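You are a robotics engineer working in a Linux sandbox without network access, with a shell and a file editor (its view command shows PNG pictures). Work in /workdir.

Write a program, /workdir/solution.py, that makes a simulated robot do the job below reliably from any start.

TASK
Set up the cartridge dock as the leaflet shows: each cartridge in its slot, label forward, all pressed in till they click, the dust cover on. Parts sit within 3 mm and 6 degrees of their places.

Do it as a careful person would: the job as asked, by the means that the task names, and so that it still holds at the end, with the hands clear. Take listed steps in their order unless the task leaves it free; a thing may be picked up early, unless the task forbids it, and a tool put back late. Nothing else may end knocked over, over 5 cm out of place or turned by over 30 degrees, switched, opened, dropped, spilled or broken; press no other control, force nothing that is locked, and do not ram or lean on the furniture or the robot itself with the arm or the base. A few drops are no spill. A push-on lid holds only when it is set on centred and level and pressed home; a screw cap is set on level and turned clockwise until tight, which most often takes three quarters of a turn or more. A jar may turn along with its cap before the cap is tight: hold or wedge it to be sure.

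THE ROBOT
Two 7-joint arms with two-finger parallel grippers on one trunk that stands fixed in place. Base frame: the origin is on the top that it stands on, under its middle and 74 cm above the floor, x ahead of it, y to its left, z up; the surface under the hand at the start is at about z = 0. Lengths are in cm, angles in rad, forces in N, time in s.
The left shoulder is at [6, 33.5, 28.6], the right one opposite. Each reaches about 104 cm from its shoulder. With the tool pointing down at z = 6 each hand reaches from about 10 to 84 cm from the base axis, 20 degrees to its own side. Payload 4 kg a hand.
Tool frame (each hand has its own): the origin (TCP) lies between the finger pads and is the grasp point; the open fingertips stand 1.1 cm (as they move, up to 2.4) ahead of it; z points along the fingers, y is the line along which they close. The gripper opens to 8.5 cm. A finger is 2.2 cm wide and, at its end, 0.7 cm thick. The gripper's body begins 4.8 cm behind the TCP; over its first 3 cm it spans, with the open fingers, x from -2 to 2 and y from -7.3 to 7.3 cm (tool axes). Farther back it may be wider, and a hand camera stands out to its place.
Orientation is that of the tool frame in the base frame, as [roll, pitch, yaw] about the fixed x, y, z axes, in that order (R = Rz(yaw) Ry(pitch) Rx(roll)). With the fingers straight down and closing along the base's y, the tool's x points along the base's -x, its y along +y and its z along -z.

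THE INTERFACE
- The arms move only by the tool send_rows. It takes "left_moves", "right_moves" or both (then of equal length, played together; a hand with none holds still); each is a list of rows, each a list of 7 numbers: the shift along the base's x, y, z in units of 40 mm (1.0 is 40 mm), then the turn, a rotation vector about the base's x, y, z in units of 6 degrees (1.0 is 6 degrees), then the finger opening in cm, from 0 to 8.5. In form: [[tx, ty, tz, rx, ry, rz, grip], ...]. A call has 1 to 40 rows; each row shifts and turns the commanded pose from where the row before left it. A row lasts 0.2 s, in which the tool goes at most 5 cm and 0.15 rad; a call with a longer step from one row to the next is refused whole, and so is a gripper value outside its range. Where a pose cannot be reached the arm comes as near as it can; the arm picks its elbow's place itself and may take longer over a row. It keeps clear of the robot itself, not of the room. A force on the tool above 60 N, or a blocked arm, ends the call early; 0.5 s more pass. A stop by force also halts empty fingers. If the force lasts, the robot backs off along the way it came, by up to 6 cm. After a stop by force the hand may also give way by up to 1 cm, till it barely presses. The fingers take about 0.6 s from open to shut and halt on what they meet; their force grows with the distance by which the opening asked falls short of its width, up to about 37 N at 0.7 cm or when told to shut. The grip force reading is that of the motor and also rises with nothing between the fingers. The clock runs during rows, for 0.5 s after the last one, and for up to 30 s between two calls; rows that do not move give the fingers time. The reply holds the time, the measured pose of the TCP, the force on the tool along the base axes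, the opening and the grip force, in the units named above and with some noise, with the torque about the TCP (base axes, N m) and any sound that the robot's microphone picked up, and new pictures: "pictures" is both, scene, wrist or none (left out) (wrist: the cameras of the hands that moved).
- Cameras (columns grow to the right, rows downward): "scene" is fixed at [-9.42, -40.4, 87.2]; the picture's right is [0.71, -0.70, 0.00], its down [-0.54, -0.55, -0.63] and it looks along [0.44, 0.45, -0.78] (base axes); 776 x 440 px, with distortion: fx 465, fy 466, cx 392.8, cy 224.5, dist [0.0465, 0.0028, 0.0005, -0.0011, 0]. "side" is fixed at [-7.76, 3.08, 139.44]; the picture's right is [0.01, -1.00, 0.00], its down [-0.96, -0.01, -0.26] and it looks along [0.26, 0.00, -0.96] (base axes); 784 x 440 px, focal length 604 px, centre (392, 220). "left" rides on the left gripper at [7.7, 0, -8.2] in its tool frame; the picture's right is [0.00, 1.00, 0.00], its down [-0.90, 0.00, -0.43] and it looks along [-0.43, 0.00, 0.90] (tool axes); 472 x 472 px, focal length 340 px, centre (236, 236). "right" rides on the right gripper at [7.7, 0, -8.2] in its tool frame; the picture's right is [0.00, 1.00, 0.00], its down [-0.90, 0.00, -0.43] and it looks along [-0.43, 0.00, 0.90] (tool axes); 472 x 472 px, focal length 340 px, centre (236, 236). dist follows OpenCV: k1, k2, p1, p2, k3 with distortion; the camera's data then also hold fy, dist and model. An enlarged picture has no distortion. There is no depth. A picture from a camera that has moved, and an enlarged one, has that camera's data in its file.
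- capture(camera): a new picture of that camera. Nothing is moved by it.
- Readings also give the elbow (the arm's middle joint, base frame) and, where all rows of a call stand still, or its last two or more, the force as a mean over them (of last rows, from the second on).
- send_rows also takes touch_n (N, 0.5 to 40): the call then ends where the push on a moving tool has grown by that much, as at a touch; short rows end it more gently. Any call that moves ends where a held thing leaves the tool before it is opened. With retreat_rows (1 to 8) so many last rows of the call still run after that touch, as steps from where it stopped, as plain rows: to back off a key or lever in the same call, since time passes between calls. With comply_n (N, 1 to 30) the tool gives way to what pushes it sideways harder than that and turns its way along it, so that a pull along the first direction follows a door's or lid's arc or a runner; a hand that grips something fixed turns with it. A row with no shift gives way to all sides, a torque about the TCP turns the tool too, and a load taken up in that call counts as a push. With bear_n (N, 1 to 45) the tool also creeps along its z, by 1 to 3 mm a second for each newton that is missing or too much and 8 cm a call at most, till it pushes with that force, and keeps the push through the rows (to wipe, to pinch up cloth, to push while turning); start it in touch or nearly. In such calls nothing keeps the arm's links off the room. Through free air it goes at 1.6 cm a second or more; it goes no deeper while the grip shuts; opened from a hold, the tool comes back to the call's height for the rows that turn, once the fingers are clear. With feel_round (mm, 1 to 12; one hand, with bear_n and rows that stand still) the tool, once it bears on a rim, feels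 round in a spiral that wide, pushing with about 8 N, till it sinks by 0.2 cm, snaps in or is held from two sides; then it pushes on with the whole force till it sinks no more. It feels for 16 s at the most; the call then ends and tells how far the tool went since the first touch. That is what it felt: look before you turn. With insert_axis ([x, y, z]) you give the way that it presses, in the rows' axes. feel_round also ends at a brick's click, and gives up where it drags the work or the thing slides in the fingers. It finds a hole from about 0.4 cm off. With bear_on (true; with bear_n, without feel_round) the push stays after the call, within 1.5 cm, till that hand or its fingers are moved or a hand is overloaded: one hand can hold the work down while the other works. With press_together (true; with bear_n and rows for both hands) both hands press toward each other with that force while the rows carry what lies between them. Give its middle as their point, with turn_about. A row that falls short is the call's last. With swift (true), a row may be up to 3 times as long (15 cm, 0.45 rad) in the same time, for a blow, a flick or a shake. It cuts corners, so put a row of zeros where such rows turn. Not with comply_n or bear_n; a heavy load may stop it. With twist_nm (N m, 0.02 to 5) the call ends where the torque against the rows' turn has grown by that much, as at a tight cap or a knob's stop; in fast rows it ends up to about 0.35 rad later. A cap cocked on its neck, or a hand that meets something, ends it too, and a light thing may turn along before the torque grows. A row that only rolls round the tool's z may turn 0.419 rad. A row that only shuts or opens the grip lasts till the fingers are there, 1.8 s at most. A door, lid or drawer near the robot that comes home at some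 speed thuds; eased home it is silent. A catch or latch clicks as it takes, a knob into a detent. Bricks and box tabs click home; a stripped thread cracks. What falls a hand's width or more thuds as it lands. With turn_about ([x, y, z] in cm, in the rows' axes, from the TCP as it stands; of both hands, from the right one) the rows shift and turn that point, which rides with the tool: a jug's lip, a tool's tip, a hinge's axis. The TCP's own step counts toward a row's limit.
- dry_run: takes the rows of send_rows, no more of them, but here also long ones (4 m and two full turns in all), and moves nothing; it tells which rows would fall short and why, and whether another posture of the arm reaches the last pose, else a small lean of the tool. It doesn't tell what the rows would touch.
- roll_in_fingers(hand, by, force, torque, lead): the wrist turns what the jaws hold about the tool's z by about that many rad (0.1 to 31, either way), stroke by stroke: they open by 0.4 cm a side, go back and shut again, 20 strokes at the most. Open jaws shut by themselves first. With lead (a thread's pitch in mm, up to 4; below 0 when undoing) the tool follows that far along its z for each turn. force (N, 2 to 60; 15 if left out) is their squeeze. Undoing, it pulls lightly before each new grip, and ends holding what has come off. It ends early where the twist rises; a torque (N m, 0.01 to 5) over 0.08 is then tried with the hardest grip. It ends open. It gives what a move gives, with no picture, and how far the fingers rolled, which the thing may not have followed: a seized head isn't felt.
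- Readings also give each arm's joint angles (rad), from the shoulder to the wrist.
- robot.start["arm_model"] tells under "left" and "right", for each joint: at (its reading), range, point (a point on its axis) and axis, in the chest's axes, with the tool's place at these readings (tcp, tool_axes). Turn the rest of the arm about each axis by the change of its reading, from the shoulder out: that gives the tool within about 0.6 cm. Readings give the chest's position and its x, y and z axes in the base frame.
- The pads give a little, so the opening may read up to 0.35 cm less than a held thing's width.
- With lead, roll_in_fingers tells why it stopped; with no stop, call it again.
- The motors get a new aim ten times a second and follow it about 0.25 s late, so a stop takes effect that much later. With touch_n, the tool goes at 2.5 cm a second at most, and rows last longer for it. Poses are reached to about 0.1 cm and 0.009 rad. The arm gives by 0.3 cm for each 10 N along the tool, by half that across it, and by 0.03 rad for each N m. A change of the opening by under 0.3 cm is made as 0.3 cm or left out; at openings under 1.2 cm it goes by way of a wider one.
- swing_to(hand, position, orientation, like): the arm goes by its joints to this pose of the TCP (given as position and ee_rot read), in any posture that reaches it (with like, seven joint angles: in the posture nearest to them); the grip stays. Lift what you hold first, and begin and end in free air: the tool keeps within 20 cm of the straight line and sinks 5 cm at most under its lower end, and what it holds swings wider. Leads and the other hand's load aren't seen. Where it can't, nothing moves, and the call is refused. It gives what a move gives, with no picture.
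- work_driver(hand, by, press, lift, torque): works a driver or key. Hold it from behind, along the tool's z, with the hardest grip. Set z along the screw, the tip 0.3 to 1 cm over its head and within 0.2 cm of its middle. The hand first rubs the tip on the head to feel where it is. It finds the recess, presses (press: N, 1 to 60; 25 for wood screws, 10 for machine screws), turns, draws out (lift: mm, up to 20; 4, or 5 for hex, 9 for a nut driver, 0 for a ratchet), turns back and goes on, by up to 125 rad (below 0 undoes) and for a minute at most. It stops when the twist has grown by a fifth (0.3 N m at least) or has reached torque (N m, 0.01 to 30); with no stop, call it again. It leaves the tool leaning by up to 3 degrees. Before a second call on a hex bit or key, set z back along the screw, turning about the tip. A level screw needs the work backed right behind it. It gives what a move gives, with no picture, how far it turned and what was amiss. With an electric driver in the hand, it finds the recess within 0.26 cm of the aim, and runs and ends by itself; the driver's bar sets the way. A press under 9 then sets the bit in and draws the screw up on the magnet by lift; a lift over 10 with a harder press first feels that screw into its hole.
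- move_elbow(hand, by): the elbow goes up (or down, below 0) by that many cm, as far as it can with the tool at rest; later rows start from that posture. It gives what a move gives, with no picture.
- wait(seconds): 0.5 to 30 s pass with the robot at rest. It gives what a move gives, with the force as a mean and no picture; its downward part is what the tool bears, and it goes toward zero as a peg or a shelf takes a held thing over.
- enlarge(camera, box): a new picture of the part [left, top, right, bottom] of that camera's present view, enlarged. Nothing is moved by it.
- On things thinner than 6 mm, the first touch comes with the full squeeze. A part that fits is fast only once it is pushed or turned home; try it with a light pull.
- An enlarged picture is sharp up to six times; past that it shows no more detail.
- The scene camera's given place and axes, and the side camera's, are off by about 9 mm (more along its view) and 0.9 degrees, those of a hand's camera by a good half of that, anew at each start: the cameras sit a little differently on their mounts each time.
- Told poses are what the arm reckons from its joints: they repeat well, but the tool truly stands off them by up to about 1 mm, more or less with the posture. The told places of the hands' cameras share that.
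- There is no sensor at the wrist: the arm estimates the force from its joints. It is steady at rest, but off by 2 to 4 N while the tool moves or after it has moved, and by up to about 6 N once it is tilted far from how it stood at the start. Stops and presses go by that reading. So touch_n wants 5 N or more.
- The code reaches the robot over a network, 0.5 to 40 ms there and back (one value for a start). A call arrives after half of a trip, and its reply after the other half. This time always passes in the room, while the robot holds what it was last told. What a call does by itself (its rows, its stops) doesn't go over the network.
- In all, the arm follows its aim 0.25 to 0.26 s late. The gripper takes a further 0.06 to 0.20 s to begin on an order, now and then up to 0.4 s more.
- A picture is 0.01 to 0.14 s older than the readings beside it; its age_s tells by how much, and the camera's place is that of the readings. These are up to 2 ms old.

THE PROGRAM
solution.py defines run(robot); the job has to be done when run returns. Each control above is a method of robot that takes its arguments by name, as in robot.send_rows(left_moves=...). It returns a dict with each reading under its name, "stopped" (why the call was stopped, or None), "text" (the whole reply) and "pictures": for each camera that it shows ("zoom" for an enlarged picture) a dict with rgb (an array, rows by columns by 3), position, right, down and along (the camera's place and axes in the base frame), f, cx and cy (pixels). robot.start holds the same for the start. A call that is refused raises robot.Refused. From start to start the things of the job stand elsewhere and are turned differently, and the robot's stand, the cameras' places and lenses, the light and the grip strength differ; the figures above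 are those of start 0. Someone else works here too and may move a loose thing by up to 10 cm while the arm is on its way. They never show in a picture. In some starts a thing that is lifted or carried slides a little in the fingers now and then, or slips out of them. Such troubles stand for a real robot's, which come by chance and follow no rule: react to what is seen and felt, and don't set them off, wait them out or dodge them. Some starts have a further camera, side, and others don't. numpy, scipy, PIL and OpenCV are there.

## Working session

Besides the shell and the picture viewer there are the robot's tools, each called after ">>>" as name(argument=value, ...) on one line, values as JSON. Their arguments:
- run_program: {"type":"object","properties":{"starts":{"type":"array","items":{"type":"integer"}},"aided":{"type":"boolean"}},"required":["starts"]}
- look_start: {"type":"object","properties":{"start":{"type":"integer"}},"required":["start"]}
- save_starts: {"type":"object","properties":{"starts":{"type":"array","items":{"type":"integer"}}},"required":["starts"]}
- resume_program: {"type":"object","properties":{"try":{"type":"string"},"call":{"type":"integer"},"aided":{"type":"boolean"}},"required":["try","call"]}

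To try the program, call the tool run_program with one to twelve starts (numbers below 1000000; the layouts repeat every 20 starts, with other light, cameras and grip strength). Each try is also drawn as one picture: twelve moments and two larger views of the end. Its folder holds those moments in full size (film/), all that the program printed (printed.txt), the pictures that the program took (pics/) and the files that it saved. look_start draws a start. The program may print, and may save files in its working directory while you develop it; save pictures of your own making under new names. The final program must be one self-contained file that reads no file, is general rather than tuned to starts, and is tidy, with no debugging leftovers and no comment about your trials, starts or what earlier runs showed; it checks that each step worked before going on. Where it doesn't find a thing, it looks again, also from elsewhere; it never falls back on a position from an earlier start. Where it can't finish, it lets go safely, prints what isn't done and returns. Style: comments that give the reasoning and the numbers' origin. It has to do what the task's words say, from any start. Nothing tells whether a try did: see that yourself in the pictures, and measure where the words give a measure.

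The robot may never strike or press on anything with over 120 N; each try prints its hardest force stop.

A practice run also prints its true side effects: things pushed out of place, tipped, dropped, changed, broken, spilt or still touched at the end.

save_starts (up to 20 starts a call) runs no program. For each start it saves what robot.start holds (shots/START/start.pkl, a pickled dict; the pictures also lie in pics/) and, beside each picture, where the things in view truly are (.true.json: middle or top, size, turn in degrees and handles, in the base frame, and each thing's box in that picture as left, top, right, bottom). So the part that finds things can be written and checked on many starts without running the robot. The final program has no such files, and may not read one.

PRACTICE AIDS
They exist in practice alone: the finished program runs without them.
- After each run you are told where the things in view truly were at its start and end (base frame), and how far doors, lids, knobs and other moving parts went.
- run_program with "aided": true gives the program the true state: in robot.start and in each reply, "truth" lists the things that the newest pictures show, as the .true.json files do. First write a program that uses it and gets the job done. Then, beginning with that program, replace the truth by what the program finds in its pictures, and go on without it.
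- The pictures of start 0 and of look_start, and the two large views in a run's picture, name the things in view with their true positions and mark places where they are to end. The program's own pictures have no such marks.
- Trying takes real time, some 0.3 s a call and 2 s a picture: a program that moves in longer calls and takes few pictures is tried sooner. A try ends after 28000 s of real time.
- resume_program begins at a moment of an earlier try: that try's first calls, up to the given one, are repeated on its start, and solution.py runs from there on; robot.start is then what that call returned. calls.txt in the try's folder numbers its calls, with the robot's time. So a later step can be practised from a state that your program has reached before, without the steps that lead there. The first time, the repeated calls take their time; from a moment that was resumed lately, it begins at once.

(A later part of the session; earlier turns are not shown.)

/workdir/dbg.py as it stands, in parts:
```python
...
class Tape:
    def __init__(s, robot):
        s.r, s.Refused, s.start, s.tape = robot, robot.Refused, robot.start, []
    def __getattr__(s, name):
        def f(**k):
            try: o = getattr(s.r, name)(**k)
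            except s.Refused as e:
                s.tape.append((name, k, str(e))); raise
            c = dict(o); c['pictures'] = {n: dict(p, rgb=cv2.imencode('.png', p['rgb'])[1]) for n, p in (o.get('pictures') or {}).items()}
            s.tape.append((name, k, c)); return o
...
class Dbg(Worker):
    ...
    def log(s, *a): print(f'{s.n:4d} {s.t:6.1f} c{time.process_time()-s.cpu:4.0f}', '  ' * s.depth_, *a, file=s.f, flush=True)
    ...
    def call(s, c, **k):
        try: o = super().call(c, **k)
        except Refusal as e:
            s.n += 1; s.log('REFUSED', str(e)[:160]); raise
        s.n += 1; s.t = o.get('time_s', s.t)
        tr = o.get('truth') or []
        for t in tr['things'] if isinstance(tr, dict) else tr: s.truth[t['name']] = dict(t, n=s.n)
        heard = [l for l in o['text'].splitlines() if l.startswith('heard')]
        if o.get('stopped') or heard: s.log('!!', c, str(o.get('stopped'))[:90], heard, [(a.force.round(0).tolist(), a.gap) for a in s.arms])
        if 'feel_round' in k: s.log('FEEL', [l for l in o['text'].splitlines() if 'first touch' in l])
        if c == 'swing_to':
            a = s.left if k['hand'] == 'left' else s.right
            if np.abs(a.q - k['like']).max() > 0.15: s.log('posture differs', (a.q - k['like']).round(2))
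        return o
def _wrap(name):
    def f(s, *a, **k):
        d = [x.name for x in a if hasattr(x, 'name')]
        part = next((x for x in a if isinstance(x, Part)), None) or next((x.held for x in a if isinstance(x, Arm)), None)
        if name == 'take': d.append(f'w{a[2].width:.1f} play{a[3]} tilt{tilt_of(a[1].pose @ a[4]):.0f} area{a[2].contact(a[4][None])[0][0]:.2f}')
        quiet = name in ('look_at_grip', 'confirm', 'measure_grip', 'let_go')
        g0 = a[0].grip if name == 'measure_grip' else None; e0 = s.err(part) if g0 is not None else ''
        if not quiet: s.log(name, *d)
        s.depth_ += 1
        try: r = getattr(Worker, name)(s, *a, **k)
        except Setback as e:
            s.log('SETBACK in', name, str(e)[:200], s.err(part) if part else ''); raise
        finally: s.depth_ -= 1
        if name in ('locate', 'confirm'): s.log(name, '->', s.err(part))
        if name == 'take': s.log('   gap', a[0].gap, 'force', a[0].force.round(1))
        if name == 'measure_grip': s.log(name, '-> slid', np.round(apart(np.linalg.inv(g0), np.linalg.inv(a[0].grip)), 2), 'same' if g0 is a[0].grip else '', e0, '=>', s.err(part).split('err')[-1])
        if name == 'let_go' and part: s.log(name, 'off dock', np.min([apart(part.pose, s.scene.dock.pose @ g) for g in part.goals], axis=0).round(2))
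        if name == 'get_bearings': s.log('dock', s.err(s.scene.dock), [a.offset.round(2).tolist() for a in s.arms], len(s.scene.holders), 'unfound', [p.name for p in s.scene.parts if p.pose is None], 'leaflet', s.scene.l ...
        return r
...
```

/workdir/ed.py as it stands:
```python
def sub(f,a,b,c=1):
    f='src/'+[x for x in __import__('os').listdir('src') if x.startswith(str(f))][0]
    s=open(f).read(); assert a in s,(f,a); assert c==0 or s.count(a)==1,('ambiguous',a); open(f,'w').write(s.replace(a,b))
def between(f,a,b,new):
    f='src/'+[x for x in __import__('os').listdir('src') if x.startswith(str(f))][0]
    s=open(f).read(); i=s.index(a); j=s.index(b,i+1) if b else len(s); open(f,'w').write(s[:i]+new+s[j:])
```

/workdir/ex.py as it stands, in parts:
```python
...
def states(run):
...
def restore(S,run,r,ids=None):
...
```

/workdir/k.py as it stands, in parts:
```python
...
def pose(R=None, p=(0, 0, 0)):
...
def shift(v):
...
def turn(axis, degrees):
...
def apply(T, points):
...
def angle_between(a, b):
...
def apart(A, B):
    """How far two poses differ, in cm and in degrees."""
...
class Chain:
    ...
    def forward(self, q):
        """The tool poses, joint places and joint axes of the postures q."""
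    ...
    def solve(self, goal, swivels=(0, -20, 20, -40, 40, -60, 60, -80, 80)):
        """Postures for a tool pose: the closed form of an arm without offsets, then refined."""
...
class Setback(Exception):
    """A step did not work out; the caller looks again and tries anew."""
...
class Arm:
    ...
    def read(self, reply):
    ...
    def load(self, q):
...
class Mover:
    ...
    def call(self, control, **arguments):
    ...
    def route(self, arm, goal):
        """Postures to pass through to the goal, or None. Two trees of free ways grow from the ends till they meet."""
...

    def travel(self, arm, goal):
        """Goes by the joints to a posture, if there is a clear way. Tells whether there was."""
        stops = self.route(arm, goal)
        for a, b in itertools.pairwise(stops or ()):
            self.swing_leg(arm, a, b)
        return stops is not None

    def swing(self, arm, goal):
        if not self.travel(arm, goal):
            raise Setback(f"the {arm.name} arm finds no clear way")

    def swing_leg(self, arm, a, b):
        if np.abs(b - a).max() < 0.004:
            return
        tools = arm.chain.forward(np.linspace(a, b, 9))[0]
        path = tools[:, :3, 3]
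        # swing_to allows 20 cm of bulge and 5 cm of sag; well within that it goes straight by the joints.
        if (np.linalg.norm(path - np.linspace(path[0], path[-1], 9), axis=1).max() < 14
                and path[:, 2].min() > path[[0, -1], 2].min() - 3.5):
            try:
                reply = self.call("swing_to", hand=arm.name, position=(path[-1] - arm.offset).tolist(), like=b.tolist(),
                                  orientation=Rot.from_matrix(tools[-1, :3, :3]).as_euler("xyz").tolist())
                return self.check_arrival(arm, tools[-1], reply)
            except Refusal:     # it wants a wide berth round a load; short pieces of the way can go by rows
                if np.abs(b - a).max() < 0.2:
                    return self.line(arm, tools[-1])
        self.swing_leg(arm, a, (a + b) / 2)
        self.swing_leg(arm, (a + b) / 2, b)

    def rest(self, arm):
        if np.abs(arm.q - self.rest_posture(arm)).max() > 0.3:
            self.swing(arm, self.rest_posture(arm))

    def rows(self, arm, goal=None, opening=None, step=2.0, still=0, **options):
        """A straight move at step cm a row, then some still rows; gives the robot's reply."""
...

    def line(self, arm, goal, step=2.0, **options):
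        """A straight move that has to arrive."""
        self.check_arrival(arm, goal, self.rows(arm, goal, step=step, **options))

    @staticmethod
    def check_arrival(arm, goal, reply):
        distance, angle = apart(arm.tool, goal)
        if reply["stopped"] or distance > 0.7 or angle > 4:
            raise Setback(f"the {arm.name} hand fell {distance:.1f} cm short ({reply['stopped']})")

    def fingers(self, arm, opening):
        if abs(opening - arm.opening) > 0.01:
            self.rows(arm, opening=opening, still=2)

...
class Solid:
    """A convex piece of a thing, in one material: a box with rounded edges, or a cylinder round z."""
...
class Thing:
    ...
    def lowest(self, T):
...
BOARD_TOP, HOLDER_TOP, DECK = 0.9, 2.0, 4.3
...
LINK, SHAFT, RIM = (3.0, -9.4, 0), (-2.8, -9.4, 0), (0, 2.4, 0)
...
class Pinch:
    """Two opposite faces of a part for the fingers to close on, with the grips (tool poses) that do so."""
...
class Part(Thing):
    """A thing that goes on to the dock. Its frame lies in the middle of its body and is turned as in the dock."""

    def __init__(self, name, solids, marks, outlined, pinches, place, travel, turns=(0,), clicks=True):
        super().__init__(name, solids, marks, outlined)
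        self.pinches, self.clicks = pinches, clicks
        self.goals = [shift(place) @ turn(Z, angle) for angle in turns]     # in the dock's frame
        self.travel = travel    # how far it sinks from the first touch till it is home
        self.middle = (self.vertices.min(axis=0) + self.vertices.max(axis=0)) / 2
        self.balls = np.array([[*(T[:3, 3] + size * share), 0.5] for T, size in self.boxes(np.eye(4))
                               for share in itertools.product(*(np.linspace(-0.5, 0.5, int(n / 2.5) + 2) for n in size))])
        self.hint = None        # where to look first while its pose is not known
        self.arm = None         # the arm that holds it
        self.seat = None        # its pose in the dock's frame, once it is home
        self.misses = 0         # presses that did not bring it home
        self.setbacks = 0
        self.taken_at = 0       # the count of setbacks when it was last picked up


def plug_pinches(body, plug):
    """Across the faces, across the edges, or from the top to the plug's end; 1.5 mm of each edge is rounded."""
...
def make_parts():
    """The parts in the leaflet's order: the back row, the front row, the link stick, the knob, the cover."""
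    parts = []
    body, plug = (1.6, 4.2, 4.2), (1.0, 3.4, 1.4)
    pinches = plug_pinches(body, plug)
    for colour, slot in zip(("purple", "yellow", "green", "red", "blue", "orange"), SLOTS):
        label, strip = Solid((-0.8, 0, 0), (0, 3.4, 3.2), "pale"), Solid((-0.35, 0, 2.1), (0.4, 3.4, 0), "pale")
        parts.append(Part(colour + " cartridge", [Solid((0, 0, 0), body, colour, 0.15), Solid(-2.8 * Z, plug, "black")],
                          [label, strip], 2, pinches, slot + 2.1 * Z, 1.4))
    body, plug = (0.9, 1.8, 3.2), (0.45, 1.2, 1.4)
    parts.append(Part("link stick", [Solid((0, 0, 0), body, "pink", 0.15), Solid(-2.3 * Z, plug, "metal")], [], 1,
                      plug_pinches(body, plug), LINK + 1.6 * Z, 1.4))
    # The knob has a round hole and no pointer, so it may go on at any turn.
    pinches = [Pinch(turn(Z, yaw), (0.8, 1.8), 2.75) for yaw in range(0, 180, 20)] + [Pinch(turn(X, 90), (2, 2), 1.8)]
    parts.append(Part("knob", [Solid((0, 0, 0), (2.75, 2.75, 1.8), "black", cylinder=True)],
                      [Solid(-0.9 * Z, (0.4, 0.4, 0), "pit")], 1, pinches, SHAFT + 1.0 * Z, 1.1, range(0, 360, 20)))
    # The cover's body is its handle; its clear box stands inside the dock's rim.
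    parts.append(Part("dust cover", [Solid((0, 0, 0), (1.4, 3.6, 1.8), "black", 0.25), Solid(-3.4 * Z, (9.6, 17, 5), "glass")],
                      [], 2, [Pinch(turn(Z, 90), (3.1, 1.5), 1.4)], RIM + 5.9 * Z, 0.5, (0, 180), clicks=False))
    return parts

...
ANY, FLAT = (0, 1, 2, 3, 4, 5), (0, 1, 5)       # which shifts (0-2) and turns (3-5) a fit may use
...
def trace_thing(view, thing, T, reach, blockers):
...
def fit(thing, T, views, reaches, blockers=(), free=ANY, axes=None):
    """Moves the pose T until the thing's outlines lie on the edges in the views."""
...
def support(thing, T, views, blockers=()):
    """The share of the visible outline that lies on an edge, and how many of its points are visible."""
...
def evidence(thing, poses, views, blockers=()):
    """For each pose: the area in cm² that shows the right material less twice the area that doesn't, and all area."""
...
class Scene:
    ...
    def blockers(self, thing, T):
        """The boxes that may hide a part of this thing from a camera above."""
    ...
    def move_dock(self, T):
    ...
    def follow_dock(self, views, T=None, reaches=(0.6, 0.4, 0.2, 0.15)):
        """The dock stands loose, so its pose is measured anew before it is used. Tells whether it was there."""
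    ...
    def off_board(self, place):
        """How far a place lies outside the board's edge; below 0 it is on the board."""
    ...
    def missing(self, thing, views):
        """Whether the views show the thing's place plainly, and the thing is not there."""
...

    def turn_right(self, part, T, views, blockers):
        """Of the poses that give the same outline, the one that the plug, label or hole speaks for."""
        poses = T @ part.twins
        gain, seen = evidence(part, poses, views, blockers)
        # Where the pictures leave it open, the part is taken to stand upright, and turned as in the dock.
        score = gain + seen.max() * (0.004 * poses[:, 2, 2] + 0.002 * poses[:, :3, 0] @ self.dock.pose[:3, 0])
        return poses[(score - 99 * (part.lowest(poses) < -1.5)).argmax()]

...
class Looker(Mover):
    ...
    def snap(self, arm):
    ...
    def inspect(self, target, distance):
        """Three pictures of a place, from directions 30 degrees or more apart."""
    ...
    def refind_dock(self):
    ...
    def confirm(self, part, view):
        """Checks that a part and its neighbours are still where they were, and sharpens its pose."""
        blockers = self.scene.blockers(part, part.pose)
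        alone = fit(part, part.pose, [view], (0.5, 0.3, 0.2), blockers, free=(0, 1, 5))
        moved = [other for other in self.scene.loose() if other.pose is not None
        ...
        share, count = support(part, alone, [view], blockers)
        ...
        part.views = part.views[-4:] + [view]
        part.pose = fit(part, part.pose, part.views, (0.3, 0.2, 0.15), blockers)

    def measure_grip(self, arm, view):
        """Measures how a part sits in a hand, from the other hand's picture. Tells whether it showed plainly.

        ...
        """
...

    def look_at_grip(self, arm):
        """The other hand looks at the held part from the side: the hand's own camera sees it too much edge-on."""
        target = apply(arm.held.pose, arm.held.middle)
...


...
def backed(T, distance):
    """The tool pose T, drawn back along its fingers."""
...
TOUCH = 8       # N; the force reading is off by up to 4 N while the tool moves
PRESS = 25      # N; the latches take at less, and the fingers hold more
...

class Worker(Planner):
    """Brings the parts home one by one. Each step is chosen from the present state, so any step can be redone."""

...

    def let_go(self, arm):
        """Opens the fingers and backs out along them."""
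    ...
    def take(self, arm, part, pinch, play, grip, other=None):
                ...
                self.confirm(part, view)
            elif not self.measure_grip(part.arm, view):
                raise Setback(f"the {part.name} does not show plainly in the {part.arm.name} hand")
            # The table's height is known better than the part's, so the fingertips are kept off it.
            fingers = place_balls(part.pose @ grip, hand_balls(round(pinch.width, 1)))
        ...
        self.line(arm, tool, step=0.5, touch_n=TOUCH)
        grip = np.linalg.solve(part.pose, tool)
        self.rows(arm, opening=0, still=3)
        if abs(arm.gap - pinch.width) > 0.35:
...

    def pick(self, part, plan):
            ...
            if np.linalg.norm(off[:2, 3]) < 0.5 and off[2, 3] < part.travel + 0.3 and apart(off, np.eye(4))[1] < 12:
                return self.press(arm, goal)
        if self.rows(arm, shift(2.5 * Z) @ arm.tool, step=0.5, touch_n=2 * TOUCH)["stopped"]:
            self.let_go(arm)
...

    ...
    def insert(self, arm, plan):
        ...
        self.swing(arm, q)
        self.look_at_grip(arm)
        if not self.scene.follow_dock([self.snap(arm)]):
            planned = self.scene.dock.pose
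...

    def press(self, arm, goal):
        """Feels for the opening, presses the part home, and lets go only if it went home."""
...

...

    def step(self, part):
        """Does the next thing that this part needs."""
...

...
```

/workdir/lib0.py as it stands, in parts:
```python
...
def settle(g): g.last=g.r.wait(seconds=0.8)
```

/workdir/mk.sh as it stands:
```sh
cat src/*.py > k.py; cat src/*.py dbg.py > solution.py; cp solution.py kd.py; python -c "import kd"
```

View /workdir/tmp/m.png

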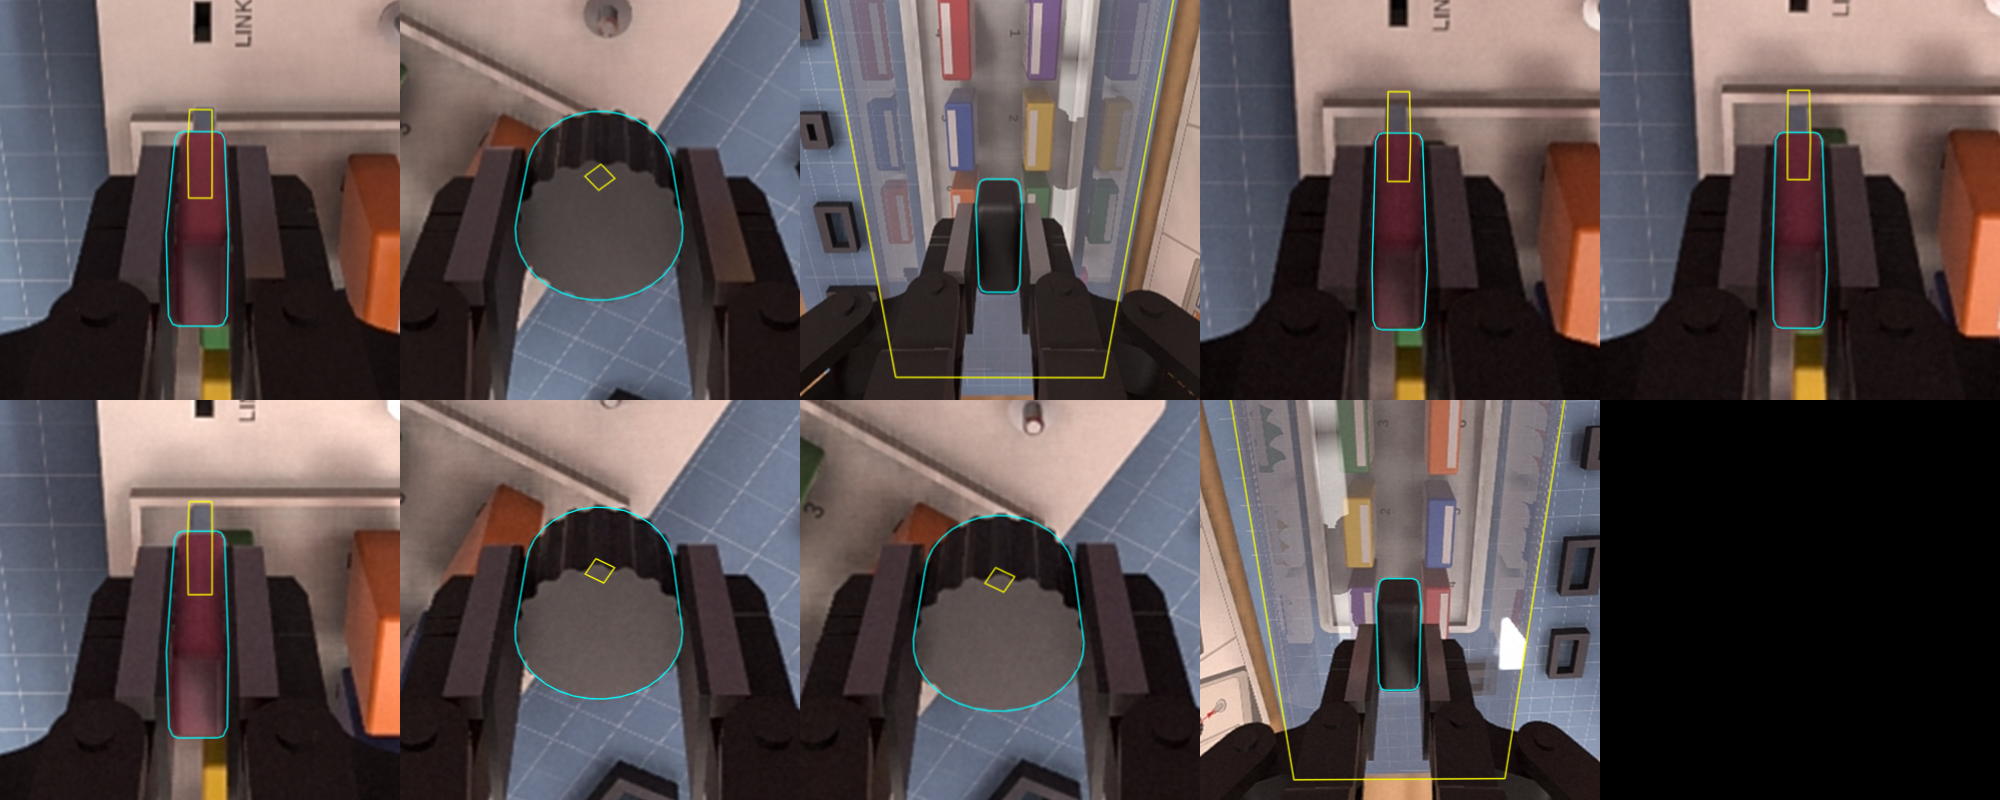

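```bash
cd /workdir && grep -n -B12 "fell [0-9.]* cm short" runs/014*/log.txt | grep -v "^--" | cut -c1-250 | sed 's/runs.014_//' | tail -60; grep -h REFUSED runs/014*/log.txt | sed 's/.*REFUSED//; s/[0-9.]\+/N/g' | sort | uniq -c; grep -h "^Setback" runs/014*/log.txt | sed 's/[0-9.]\+ cm/N/g; s/[a-z]* cartridge/cart/' | sort | uniq -c
```

```text
start20/log.txt-122- 423  793.0 c 100  insert left
start20/log.txt-123- 430  807.9 c 100      measure_grip -> slid [0.32 0.59]  true [33.6, 10.6, 13.9] t0 err [0.01, -0.08, -0.17] t0.1 y0.3 =>  [0.01, -0.08, 0.14] t0.6 y0.3
start20/log.txt-124- 437  819.8 c 101    press left
start20/log.txt-125- 438  823.8 c 101      !! send_rows stopped in row 2 (left hand): it sank and bears again, or is held from two sides; the comm ['heard: snap'] [([2.0, 2.0, 0.0], 1.6), ([0.0, 2.0, -2.0], 8.48)]
start20/log.txt-126- 438  823.8 c 101      FEEL ['the left tool went since the first touch: [0.02, -0.09, -0.9]']
start20/log.txt-127- 440  826.9 c 101      let_go off dock [0.2  0.61]
start20/log.txt-128- 440  826.9 c 101  locate orange cartridge
start20/log.txt-129- 450  844.0 c 102  locate -> true [17.3, -1.6, 1.7] t90 err [-0.06, 0.04, 0.08] t-0.1 y0.3
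start20/log.txt-130- 450  844.0 c 104  take right orange cartridge w4.2 play1.2 tilt1 area0.48
start20/log.txt-131- 454  852.1 c 104    confirm -> true [17.3, -1.6, 1.7] t90 err [-0.07, 0.05, 0.08] t0.4 y0.2
start20/log.txt-132- 457  856.1 c 104    confirm -> true [17.3, -1.6, 1.7] t90 err [-0.08, 0.05, 0.08] t0.4 y0.1
start20/log.txt-133- 459  860.1 c 104    !! send_rows stopped in row 6 (right hand): the force on the tool changed by as much as was asked; the  [] [([0.0, 1.0, -0.0], 2.8), ([0.0, 0.0, 1.0], 5.4)]
start20/log.txt:134: 459  860.1 c 104    SETBACK in take the right hand fell 0.3 cm short (stopped in row 6 (right hand): the force on the tool changed by as much as was asked; the commanded pose now lies on the row's line, as far along as t
start20/log.txt:135:Setback: the right hand fell 0.3 cm short (stopped in row 6 (right hand): the force on the tool changed by as much as was asked; the commanded pose now lies on the row's line, as far along as the tool got).
start22/log.txt-28- 138  240.2 c  25  hand_over left
start22/log.txt-29- 140  244.8 c  25    take right yellow cartridge w1.6 play1.2 tilt52 area1.00
start22/log.txt-30- 145  251.9 c  25      measure_grip -> slid [0.22 0.13]  true [37.8, -15.7, 15.5] t53 err [-0.12, 0.12, -0.02] t-0.6 y-1.1 =>  [0.01, -0.02, 0.09] t-0.5 y-1.1
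start22/log.txt-31- 148  255.4 c  25      measure_grip -> slid [0.12 3.84]  true [37.8, -15.7, 15.5] t53 err [0.01, -0.01, 0.09] t-0.5 y-1.1 =>  [-0.06, -0.06, 0.23] t2.5 y-1.1
start22/log.txt-32- 151  259.4 c  25       gap 1.68 force [ 1.3 -1.9 -0.8]
start22/log.txt-33- 155  268.6 c  25  insert right
start22/log.txt-34- 159  283.5 c  26      posture differs [-0.24  0.   -0.25 -0.   -0.01  0.    0.  ]
start22/log.txt-35- 160  283.5 c  26      REFUSED swing_to was refused: it found no way there; nothing moved
start22/log.txt-36- 161  283.5 c  26      REFUSED swing_to was refused: it found no way there; nothing moved
start22/log.txt-37- 163  285.1 c  26      REFUSED swing_to was refused: it found no way there; nothing moved
start22/log.txt-38- 165  286.7 c  26      REFUSED swing_to was refused: it found no way there; nothing moved
start22/log.txt-39- 166  286.7 c  26      REFUSED swing_to was refused: it found no way there; nothing moved
start22/log.txt:40: 167  287.5 c  26      SETBACK in look_at_grip the left hand fell 4.7 cm short (None) true [38.3, 10.6, 13.5] t1 err [0.0, -0.18, 0.19] t-0.9 y-0.1
start22/log.txt:41: 167  287.5 c  26    SETBACK in insert the left hand fell 4.7 cm short (None) true [38.3, 10.6, 13.5] t1 err [0.0, -0.18, 0.19] t-0.9 y-0.1
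start22/log.txt:42:Setback: the left hand fell 4.7 cm short (None).
     27  swing_to was refused: it found no way there; nothing moved
      1 Setback: the cart did not go home: -N proud.
      2 Setback: the cart did not go home: N proud.
      2 Setback: the cart does not show plainly in the left hand.
      2 Setback: the cart does not show plainly in the right hand.
      4 Setback: the cart is not in its place.
      1 Setback: the cart is not where it was.
      3 Setback: the cart slipped out of the left hand.
      4 Setback: the cart slipped out of the right hand.
      1 Setback: the dust cover slipped out of the left hand.
      1 Setback: the knob did not go home: -N proud.
     12 Setback: the knob does not show plainly in the left hand.
      1 Setback: the knob slipped out of the left hand.
      1 Setback: the left hand fell N short (None).
      1 Setback: the link stick did not go home: N proud.
      1 Setback: the right hand fell N short (stopped in row 6 (right hand): the force on the tool changed by as much as was asked; the commanded pose now lies on the row's line, as far along as the tool got).
```

```bash
cd /workdir && cat > d5.py <<'E'
from ex import *
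import k as S
for run in sys.argv[1:]:
  for r in states(run)['recs']:
    if r['kind']!='dock' or len(r['views'])<2: continue
    w,V,P=restore(S,run,r); sc=w.scene; sc.follow_dock(V); out=[]
    for p in sc.parts:
        if p.seat is None: continue
        b=sc.blockers(p,p.pose); T=S.fit(p,p.pose,V,(0.6,.4,.3,.2,.15),b); g,s=S.evidence(p,p.pose[None],V,b)
        d=np.linalg.solve(p.pose,T)
        out.append(f"{p.name[:3]} {d[:3,3].round(2).tolist()} {S.apart(T,p.pose)[1]:.0f} e{g[0]/s[0]:.1f}")
    print(run[-2:],r['n'],'; '.join(out))
E
python d5.py 014_start20 014_start24
```

```text
20 614 pur [0.06, -0.05, 0.13] 4 e0.0; yel [0.01, 0.02, 0.02] 2 e0.1; gre [-0.06, -0.07, 0.4] 1 e0.3; red [-0.0, -0.01, 0.13] 1 e0.4; blu [0.0, 0.04, 0.12] 1 e-0.2; ora [-0.01, -0.01, 0.03] 0 e0.5; lin [-0.05, 0.1, 0.12] 5 e0.4; kno [0.0, 0.02, -0.02] 3 e1.0
20 662 pur [-0.03, -0.05, 0.17] 2 e0.0; yel [0.02, 0.04, 0.14] 2 e0.1; gre [0.08, -0.02, 0.07] 1 e0.3; red [-0.02, -0.02, 0.1] 1 e0.4; blu [0.01, 0.03, 0.12] 1 e-0.3; ora [-0.01, -0.02, 0.02] 1 e0.5; lin [-0.03, 0.05, 0.03] 4 e0.5; kno [0.02, 0.04, 0.01] 2 e1.0
20 695 pur [-0.01, -0.03, 0.14] 2 e0.0; yel [0.02, 0.01, 0.01] 2 e0.1; gre [0.3, 0.02, 0.09] 8 e0.2; red [-0.01, -0.02, 0.09] 1 e0.4; blu [0.02, 0.03, 0.11] 1 e-0.2; ora [-0.03, -0.03, -0.03] 1 e0.5; lin [-0.02, 0.07, 0.07] 4 e0.5; kno [0.03, 0.03, -0.02] 2 e1.0
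20 746 pur [0.0, -0.0, 0.15] 3 e0.1; yel [0.03, 0.01, 0.08] 2 e0.1; gre [0.09, 0.04, 0.1] 2 e0.3; red [-0.01, -0.02, 0.08] 1 e0.2; blu [0.0, 0.0, 0.09] 1 e-0.3; ora [0.01, -0.03, 0.05] 1 e0.4; lin [-0.02, 0.02, 0.02] 2 e0.6; kno [0.02, 0.01, -0.05] 5 e1.0
20 800 pur [0.37, 0.0, 0.38] 14 e0.2; yel [0.0, 0.0, 0.0] 0 e-1.2; gre [0.38, -0.08, -0.17] 10 e-0.4; red [0.22, -0.09, 0.65] 12 e-0.8; blu [0.0, 0.0, 0.0] 0 e-1.0; ora [-0.24, 0.24, 0.45] 9 e-1.1; lin [0.02, -0.01, 0.01] 3 e0.4; kno [0.04, -0.04, -0.11] 4 e1.0; dus [0.05, -0.07, -0.08] 1 e1.0
24 596 pur [-0.26, -0.1, 0.14] 6 e0.0; yel [0.01, 0.02, 0.0] 2 e0.3; gre [0.02, -0.03, 0.05] 2 e0.5; red [-0.02, 0.03, 0.03] 1 e0.3; blu [-0.03, 0.04, 0.04] 1 e-0.1; ora [-0.02, -0.0, -0.03] 1 e0.6; lin [0.0, -0.04, -0.07] 2 e0.4; kno [0.01, -0.02, -0.1] 3 e1.0
24 649 pur [-0.01, 0.12, 0.02] 3 e0.3; yel [-0.04, 0.01, 0.0] 1 e0.6; gre [-0.01, 0.01, 0.06] 1 e0.8; red [-0.02, 0.02, 0.05] 1 e0.5; blu [-0.02, 0.03, 0.02] 1 e0.2; ora [-0.01, 0.04, -0.01] 0 e0.8; lin [-0.01, 0.01, -0.03] 2 e0.4; kno [0.02, -0.01, -0.08] 3 e1.0
24 683 pur [-0.02, -0.02, 0.14] 3 e0.0; yel [0.01, 0.0, 0.07] 2 e0.3; gre [0.01, -0.06, 0.04] 1 e0.4; red [0.01, 0.02, 0.1] 1 e0.3; blu [-0.06, 0.02, -0.05] 1 e-0.2; ora [-0.02, -0.01, 0.04] 1 e0.6; lin [0.01, -0.02, 0.01] 2 e0.4; kno [0.03, -0.01, -0.03] 4 e1.0
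24 743 pur [-0.08, -0.12, 0.07] 3 e-0.4; yel [0.0, 0.0, 0.0] 0 e-1.6; gre [0.3, 0.0, 0.01] 12 e-0.2; red [0.0, 0.0, 0.0] 0 e-1.0; blu [-0.0, 0.0, 0.0] 0 e-0.9; ora [0.0, 0.0, 0.0] 0 e-0.9; lin [0.02, -0.03, -0.02] 3 e0.3; kno [0.01, -0.0, -0.06] 3 e1.0; dus [0.0, 0.07, -0.14] 2 e0.9
```

```bash
cd /workdir && cat > d6.py <<'E'
from ex import *
import k as S
for run in sys.argv[1:]:
  for r in states(run)['recs']:
    if r['kind']=='dock' and len(r['views'])>2 and r['seats']['dust cover'] is not None or r['kind']=='review' and r['target'] is not None and r['poses'].get('dust cover') is not None and np.linalg.norm(r['target']-r['poses']['dust cover'][:3,3])<3:
        w,V,P=restore(S,run,r); sc=w.scene; p=P['dust cover']; t=r['truth']['dust cover']; print(run,r['n'],t['centre'],t['size'],t['tilt'],t['yaw'])
        b=sc.blockers(p,p.pose); al=list(p.outlined)
        for name,o in (('all',al),('handle',al[:1]),('glass',al[1:])):
            p.outlined=o; T=S.fit(p,p.pose,V,(.6,.4,.3,.2,.15),b); print('  ',name,(S.apply(T,p.middle)-t['centre']).round(2),round(S.angle_between(T[:3,2],S.Z),1),np.round(S.support(p,T,V,b),2))
        # residuals of the glass at the true height, by edge
        p.outlined=al; T=S.fit(p,S.shift(t['centre'])@S.turn(S.Z,t['yaw']+90)@S.shift(-p.middle),V,(.4,.3,.2),b,S.FLAT)
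        for name,o in (('handle',al[:1]),('glass',al[1:])):
            p.outlined=o; E=np.vstack([S.trace_thing(v,p,T,.3,b) for v in V]); E=E[E[:,8]>0]; L=S.apply(np.linalg.inv(T),E[:,:3]); c=o[0].box[0][:3,3]
            N=E[:,3:6]@T[:3,:3]; sg=np.sign(((L-c)*N).sum(1)); top=(L-c)[:,2]>0
            # d = -(sum of |n_i| * growth_i)
            A=np.column_stack([N[:,0]*np.sign(L[:,0])*(np.abs(L[:,0])>o[0].size[0]/2-.3),N[:,1]*np.sign(L[:,1])*(np.abs(L[:,1])>o[0].size[1]/2-.3),N[:,2]*top,N[:,2]*~top]); ok=np.abs(E[:,6])<.25
            print('  ',name,'growth x,y,top,bottom',(-np.linalg.lstsq(A[ok],E[ok,6],rcond=None)[0]).round(2),ok.sum())
E
python d6.py 014_start20 014_start24
```

```text
014_start20 755 [39.8, 39.5, 4.3] [17.0, 9.6, 6.8] 0 -153.0
   all [-0.14  0.01 -0.12] 1.2 [  0.64 526.  ]
   handle [-0.1   0.05  0.04] 0.9 [  0.86 181.  ]
   glass [-0.12  0.   -0.18] 0.1 [  0.61 345.  ]
   handle growth x,y,top,bottom [-0.04 -0.03  0.12 -0.12] 180
   glass growth x,y,top,bottom [-0.03 -0.02 -0.15 -0.36] 228
014_start20 800 [36.2, 9.8, 7.7] [17.0, 9.6, 6.8] 0 90.0
   all [ 0.02  0.03 -0.08] 0.7 [  0.64 494.  ]
   handle [ 0.06 -0.03  0.02] 2.1 [  0.77 176.  ]
   glass [ 0.03  0.05 -0.17] 0.2 [  0.65 288.  ]
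   handle growth x,y,top,bottom [-0.01 -0.01  0.03 -0.06] 143
   glass growth x,y,top,bottom [-0.01 -0.02 -0.13 -0.16] 199
014_start24 660 [41.0, 20.5, 4.3] [17.0, 9.6, 6.8] 0 -90.0
   all [ 0.01 -0.03 -0.09] 1.2 [  0.55 527.  ]
   handle [ 0.05  0.01 -0.01] 1.1 [  0.86 171.  ]
   glass [ 0.05 -0.   -0.19] 0.7 [  0.44 356.  ]
   handle growth x,y,top,bottom [-0.04 -0.04  0.07 -0.18] 163
   glass growth x,y,top,bottom [ 0.02 -0.01 -0.22 35.77] 162
014_start24 705 [41.7, 20.1, 4.3] [17.0, 9.6, 6.8] 0 -85.0
   all [-0.2   0.03 -0.02] 4.0 [  0.46 533.  ]
   handle [ 0.01  0.05 -0.02] 1.3 [  0.84 173.  ]
   glass [-0.01  0.03 -0.26] 0.2 [  0.56 360.  ]
   handle growth x,y,top,bottom [-0.03 -0.02  0.03 -0.14] 165
   glass growth x,y,top,bottom [-0.03 -0.   -0.18 -1.48] 215
014_start24 743 [35.9, 1.0, 7.7] [17.0, 9.6, 6.8] 0 -93.0
   all [-0.02 -0.04 -0.14] 1.5 [  0.68 378.  ]
   handle [ 0.13 -0.05  0.02] 3.5 [  0.74 185.  ]
   glass [-0.03 -0.03 -0.24] 0.2 [  0.79 180.  ]
   handle growth x,y,top,bottom [-0.03 -0.04  0.06 -0.2 ] 151
   glass growth x,y,top,bottom [-0.09 -0.03 -0.12 -0.47] 200
```

```bash
cd /workdir && python - <<'E'
from ed import *
sub(45,'''    parts.append(Part("dust cover", [Solid((0, 0, 0), (1.4, 3.6, 1.8), "black", 0.25), Solid(-3.4 * Z, (9.6, 17, 5), "glass")],
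                      [], 2, [Pinch(turn(Z, 90), (3.1, 1.5), 1.4)], RIM + 5.9 * Z, 0.5, (0, 180), clicks=False))''',
'''    parts.append(Part("dust cover", [Solid((0, 0, 0), (1.4, 3.6, 2), "black", 0.3), Solid(-3.4 * Z, (9.6, 17, 4.8), "glass")],
                      [], 2, [Pinch(turn(Z, 90), (3.1, 1.7), 1.4)], RIM + 5.8 * Z, 0.5, (0, 180), clicks=False))''')
sub(45,'''(0.8, 1.8), 2.75) for''','''(0.8, 1.8), 2.7) for''')
sub(45,'''[Solid((0, 0, 0), (2.75, 2.75, 1.8), "black", cylinder=True)],
                      [Solid(-0.9 * Z, (0.4, 0.4, 0), "pit")], 1, pinches, SHAFT + 1.0 * Z, 1.1, range(0, 360, 20)))''',
'''[Solid((0, 0, 0), (2.7, 2.7, 1.8), "black", cylinder=True)], [Solid(-0.9 * Z, (0.4, 0.4, 0), "pit")],
                      1, pinches, SHAFT + 1.0 * Z, 1.1, range(0, 360, 20), shows_to="own"))''')
sub(45,'''                      plug_pinches(body, plug), LINK + 1.6 * Z, 1.4))''','''                      plug_pinches(body, plug), LINK + 1.6 * Z, 1.4, shows_to=None))''')
sub(45,'''turns=(0,), clicks=True):''','''turns=(0,), clicks=True, shows_to="other"):''')
sub(45,'''        self.goals = [''','''        # Which hand's camera can measure it between the fingers. Those hide the knob from the side and the
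        # stick altogether, while the hand's own camera sees the flat things too much edge-on.
        self.shows_to = shows_to
        self.goals = [''')

# travel tells whether it arrived
between(40,"    def travel(self, arm, goal):","    def swing(self, arm, goal):",'''    def travel(self, arm, goal):
        """Goes by the joints to a posture, if there is a clear way. Tells whether it got there."""
        stops = self.route(arm, goal)
        return stops is not None and all(self.swing_leg(arm, a, b) for a, b in itertools.pairwise(stops))

''')
between(40,"    def swing_leg(self, arm, a, b):","    def rest(self, arm):",'''    def swing_leg(self, arm, a, b):
        """One straight piece of a way by the joints. Tells whether the robot went along with it."""
        if np.abs(b - a).max() < 0.004:
            return True
        tools = arm.chain.forward(np.linspace(a, b, 9))[0]
        path = tools[:, :3, 3]
        # swing_to allows 20 cm of bulge and 5 cm of sag; well within that it goes straight by the joints.
        if (np.linalg.norm(path - np.linspace(path[0], path[-1], 9), axis=1).max() < 14
                and path[:, 2].min() > path[[0, -1], 2].min() - 3.5):
            try:
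                reply = self.call("swing_to", hand=arm.name, position=(path[-1] - arm.offset).tolist(), like=b.tolist(),
                                  orientation=Rot.from_matrix(tools[-1, :3, :3]).as_euler("xyz").tolist())
                return self.arrived(arm, tools[-1], reply)
            except Refusal:     # it wants a wide berth round a load; short pieces of the way can go by rows
                if np.abs(b - a).max() < 0.2:
                    return self.arrived(arm, tools[-1], self.rows(arm, tools[-1]))
        return self.swing_leg(arm, a, (a + b) / 2) and self.swing_leg(arm, (a + b) / 2, b)

''')
between(40,"    def line(self, arm, goal","    def fingers(",'''    def line(self, arm, goal, step=2.0, **options):
        """A straight move that has to arrive."""
        if not self.arrived(arm, goal, self.rows(arm, goal, step=step, **options)):
            raise Setback(f"the {arm.name} hand fell short of its goal")

    @staticmethod
    def arrived(arm, goal, reply):
        distance, angle = apart(arm.tool, goal)
        if reply["stopped"] and distance > 0.45:
            raise Setback(f"the {arm.name} hand met something {distance:.1f} cm before its goal")
        return distance < 0.7 and angle < 4

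''')

# settle + confirm
sub(60,'''    def turn_right(self''','''    def settle(self, part, views, blockers):
        """A part that lies all but level on the board or the table does so exactly, which the pictures can't tell."""
        T = part.pose
        up = max(np.vstack([T[:3, :3].T, -T[:3, :3].T]), key=lambda axis: axis[2])
        level = pose(Rot.align_vectors([Z], [up])[0].as_matrix() @ T[:3, :3], T[:3, 3])
        drop = part.lowest(level) - BOARD_TOP * (self.off_board(T[:3, 3]) < 0)
        if angle_between(up, Z) < 4.5 and abs(drop) < 0.3:
            part.pose = fit(part, shift(-drop * Z) @ level, views, (0.3, 0.2, 0.15), blockers, FLAT)

    def turn_right(self''')
sub(70,'''        part.pose = fit(part, part.pose, part.views, (0.3, 0.2, 0.15), blockers)
''','''        part.pose = fit(part, part.pose, part.views, (0.3, 0.2, 0.15), blockers)
        self.scene.settle(part, part.views, blockers)
''')
sub(70,'''"""Measures how a part sits in a hand, from the other hand's picture. Tells whether it showed plainly.''','''"""Measures how a part sits in a hand. Tells whether it showed plainly.''')
sub(70,'''"""The other hand looks at the held part from the side: the hand's own camera sees it too much edge-on."""''','''"""The other hand looks at the held part from the side."""''')

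sub(90,'''            elif not self.measure_grip(part.arm, view):
                raise Setback(f"the {part.name} does not show plainly in the {part.arm.name} hand")
''','''            elif part.shows_to == "other":
                self.measure_grip(part.arm, view)
''')
sub(90,'''        grip = np.linalg.solve(part.pose, tool)
''','''        grip = np.linalg.solve(part.pose, tool + shift((arm.tool - tool)[:3, 3] @ tool[:3, 2] * tool[:3, 2]) - np.eye(4))
''')
sub(90,'''                return self.press(arm, goal)
        if self.rows''','''                return self.press(arm, goal, again=True)
        if self.rows''')
sub(90,'''        self.look_at_grip(arm)
        if not self.scene.follow_dock([self.snap(arm)]):''','''        if part.shows_to == "other":
            self.look_at_grip(arm)
        view = self.snap(arm)
        if part.shows_to == "own":
            self.measure_grip(arm, view)
        if not self.scene.follow_dock([view]):''')
between(90,"    def press(self, arm, goal):","    def step(self, part):",'''    def press(self, arm, goal, again=False):
        """Presses the part home, and lets go only if it went home. A part that is pressed again may not click again."""
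        part = arm.held

        def proud():
            return (part.pose - self.scene.dock.pose @ goal)[2, 3]

        def sink(beyond_home, step, force):
            return self.rows(arm, shift(-(proud() + beyond_home) * Z) @ arm.tool, step=step, touch_n=force)

        # Only what stops at the mouth feels round for it; a part that is in already would drag the dock about.
        replies = [sink(0.4, 0.2, TOUCH)]
        if proud() > part.travel / 2:
            replies.append(self.rows(arm, still=2, bear_n=PRESS, feel_round=min(4 + 2 * part.misses, 8), insert_axis=[0, 0, -1]))
        # The arm gives by 0.75 cm under the press, and the part may have slid in the fingers.
        if proud() < 0.8 * part.travel and not any(map(clicked, replies)):
            replies.append(sink(1.3, 0.15, PRESS if part.clicks else 2 * TOUCH))
        if not any(map(clicked, replies)) and (proud() > 0.25 or (part.clicks and not again)):
            part.misses += 1
            raise Setback(f"the {part.name} did not go home")
        part.seat = goal
        self.let_go(arm)
        self.scene.move_dock(self.scene.dock.pose)

    def check_dock(self):
        """Looks the dock over; a part that is not in its place counts as loose again."""
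        views = self.inspect(self.scene.dock.pose[:3, 3] + 3 * Z, 26)
        if not self.scene.follow_dock(views):
            self.refind_dock()
            views = self.inspect(self.scene.dock.pose[:3, 3] + 3 * Z, 26)
        seated = [part for part in self.scene.parts if part.seat is not None]
        covered = self.scene.parts[-1] in seated
        for part in seated[-1:] if covered else seated:
            T = fit(part, part.pose, views, (0.6, 0.4, 0.3, 0.2, 0.15), self.scene.blockers(part, part.pose))
            # A plug that is out of its latch stands 0.9 cm proud; a cover with one side on the rim, 0.25 cm.
            if apart(T, part.pose)[0] > (0.65 if part.clicks else 0.22) or self.scene.missing(part, views):
                part.seat, part.pose = None, T
                raise Setback(f"the {part.name} is not in its place")

''')
sub(90,'''class Worker(Planner):''','''def clicked(reply):
    return any(line.startswith("heard") and ("snap" in line or "click" in line) for line in reply["text"].splitlines())


class Worker(Planner):''')
E
python - <<'E'
from ed import *
sub(90,'''        grip = np.linalg.solve(part.pose, tool + shift((arm.tool - tool)[:3, 3] @ tool[:3, 2] * tool[:3, 2]) - np.eye(4))
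''','''        # The pads centre and square the part, so only the depth that was reached counts.
        grip = np.linalg.solve(part.pose, backed(tool, (tool - arm.tool)[:3, 3] @ tool[:3, 2]))
''')
E
sh mk.sh; python d6.py 014_start20 014_start24 | grep -v growth; python d4.py 014_start20 014_start24 | grep "knob\|dust"
```

```text
014_start20 755 [39.8, 39.5, 4.3] [17.0, 9.6, 6.8] 0 -153.0
   all [-0.13  0.01  0.05] 0.5 [  0.71 525.  ]
   handle [-0.05  0.04  0.12] 2.0 [  0.95 181.  ]
   glass [-0.13  0.    0.02] 0.2 [  0.62 344.  ]
014_start20 800 [36.2, 9.8, 7.7] [17.0, 9.6, 6.8] 0 90.0
   all [0.02 0.04 0.06] 0.5 [  0.65 498.  ]
   handle [0.07 0.03 0.09] 1.6 [  0.77 175.  ]
   glass [0.03 0.05 0.02] 0.2 [  0.59 315.  ]
014_start24 660 [41.0, 20.5, 4.3] [17.0, 9.6, 6.8] 0 -90.0
   all [ 0.03 -0.02  0.04] 0.9 [  0.59 527.  ]
   handle [ 0.02 -0.    0.07] 0.4 [  0.92 171.  ]
   glass [0.05 0.   0.01] 0.7 [  0.44 356.  ]
014_start24 705 [41.7, 20.1, 4.3] [17.0, 9.6, 6.8] 0 -85.0
   all [-0.    0.01  0.  ] 0.4 [  0.65 531.  ]
   handle [0.09 0.04 0.06] 2.7 [  0.89 171.  ]
   glass [ 0.    0.03 -0.06] 0.2 [  0.56 360.  ]
014_start24 743 [35.9, 1.0, 7.7] [17.0, 9.6, 6.8] 0 -93.0
   all [-0.05 -0.04 -0.  ] 0.1 [  0.7 456. ]
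   handle [ 0.03 -0.06  0.06] 1.7 [  0.78 183.  ]
   glass [-0.04 -0.04 -0.05] 0.3 [  0.72 277.  ]
20 598 knob  True [ 0.92 65.  ] [-0.05, 0.04, -0.19, 0.1] -> [-0.06, 0.06, -0.08, 0.8] | disturbed True [-0.06, 0.06, -0.08, 0.9]
20 784 dust c  False [  0.39 128.  ] [0.04, 0.04, -0.09, 0.2] -> [0.04, 0.04, -0.09, 0.2] | disturbed False [0.04, -1.09, -0.28, 8.1]
24 559 knob  True [ 0.97 60.  ] [0.02, 0.08, -0.23, -0.9] -> [0.05, 0.02, -0.09, 0.2] | disturbed True [0.04, 0.05, -0.12, 0.5]
24 579 knob  True [ 0.9 61. ] [0.05, 0.12, -0.48, -0.7] -> [0.07, 0.07, -0.1, 0.7] | disturbed True [0.07, 0.07, -0.1, 0.7]
24 727 dust c  True [  0.58 133.  ] [0.05, 0.02, 0.02, 0.2] -> [0.05, 0.01, -0.03, 0.7] | disturbed False [0.11, 1.22, -0.22, 8.2]
```

```bash
cd /workdir && cat rp.py; free -m; ls runs; du -sh runs
```

```text
from dev import *
import kd as S, io, sys
class Stop(BaseException): pass
class Replay:
    class Refused(Exception): pass
    def __init__(s,run,upto=None):
        s.start,s.tape=pickle.load(open(f'runs/{run}/tape.pkl','rb')); s.i=0; s.upto=upto
    def __getattr__(s,name):
        def f(**k):
            if s.i>=len(s.tape) or s.i==s.upto: raise Stop()
            n,k0,o=s.tape[s.i]; s.i+=1
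            if n!=name: print('diverged at',s.i,n,name); raise Stop()
            if isinstance(o,str): raise s.Refused(o)
            return dict(o,pictures={n:dict(p,rgb=cv2.imdecode(p['rgb'],1)) for n,p in o['pictures'].items()})
        return f
def replay(run,upto=None,cls=None,out=None):
    cls=cls or S.Dbg; cls.out=out or io.StringIO(); w=cls(Replay(run,upto))
    try: w.work(); w.finish()
    except Stop: pass
    return w
               total        used        free      shared  buff/cache   available
Mem:            3984         354        3257          13         598        3630
Swap:              0           0           0
002_start0
003_start0
004_start0
005_start0
006_start0
007_start0
008_start0
009_start0
010_start20
010_start21
010_start22
010_start23
010_start24
010_start25
010_start26
010_start27
010_start28
010_start29
011_start30
011_start31
011_start32
011_start33
011_start34
011_start35
011_start36
011_start37
011_start38
011_start39
011_start42
011_start49
012_start20
012_start21
013_start20
013_start21
014_start20
014_start21
014_start22
014_start23
014_start24
014_start25
014_start29
014_start30
1.4G	runs
```

```bash
cd /workdir && df -h . | tail -1 && python - <<'E'
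s=open('dbg.py').read()
s=s.replace("""        s.r, s.Refused, s.start, s.tape = robot, robot.Refused, robot.start, []
""","""        s.r, s.Refused, s.start, s.fh = robot, robot.Refused, robot.start, open('tape.pkl', 'wb'); s.put(dict(robot.start, pictures={}))
    def put(s, x): pickle.dump(x, s.fh); s.fh.flush()
""").replace("s.tape.append(","s.put(").replace("""    finally:
        pickle.dump((dict(robot.start, pictures={}), tape.tape), open('tape.pkl', 'wb'))
""","")
s=s.replace("if name == 'let_go' and part:","if name == 'press': s.log('   pressed')\n        if name == 'let_go' and part:")
s=s.replace("""        if o.get('stopped') or heard: s.log('!!', c, str(o.get('stopped'))[:90], heard, [(a.force.round(0).tolist(), a.gap) for a in s.arms])""",
"""        a = s.left if 'left_moves' in k or k.get('hand') == 'left' else s.right
        if o.get('stopped') or heard: s.log('!!', 'touch' if 'as much as was asked' in str(o.get('stopped')) else 'sank' if 'it sank' in str(o.get('stopped')) else str(o.get('stopped'))[:120], *heard, a.force.round(0).tolist(), a.gap, f'proud {(a.held.pose - s.scene.dock.pose @ a.held.goals[0])[2, 3]:.2f}' if a.held else '')""")
s=s.replace("        if name == 'press': s.log('   pressed')\n","")
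open('dbg.py','w').write(s)
s=open('rp.py').read()
s=s.replace("s.start,s.tape=pickle.load(open(f'runs/{run}/tape.pkl','rb')); s.i=0; s.upto=upto","""f=open(f'runs/{run}/tape.pkl','rb'); s.start=pickle.load(f); s.tape=[]; s.i=0; s.upto=upto
        if isinstance(s.start,tuple): s.start,s.tape=s.start
        while True:
            try: s.tape.append(pickle.load(f))
            except Exception: break""")
open('rp.py','w').write(s)
E
sh mk.sh; timeout 550 python t6.py 0 2>&1 | tail -5
```

```text
/dev/vda        252G  3.0G   79G   4% /
0 513 28 ['v(21,e20,a45)', 'v(21,e20,a20)', 'v(27,e34,a20)', 'v(27,e34,a135)', 'v(27,e20,a135)', 'v(27,e20,a135)', 'v(64,e44,a49)', 'v(20,e15,a135)']
```

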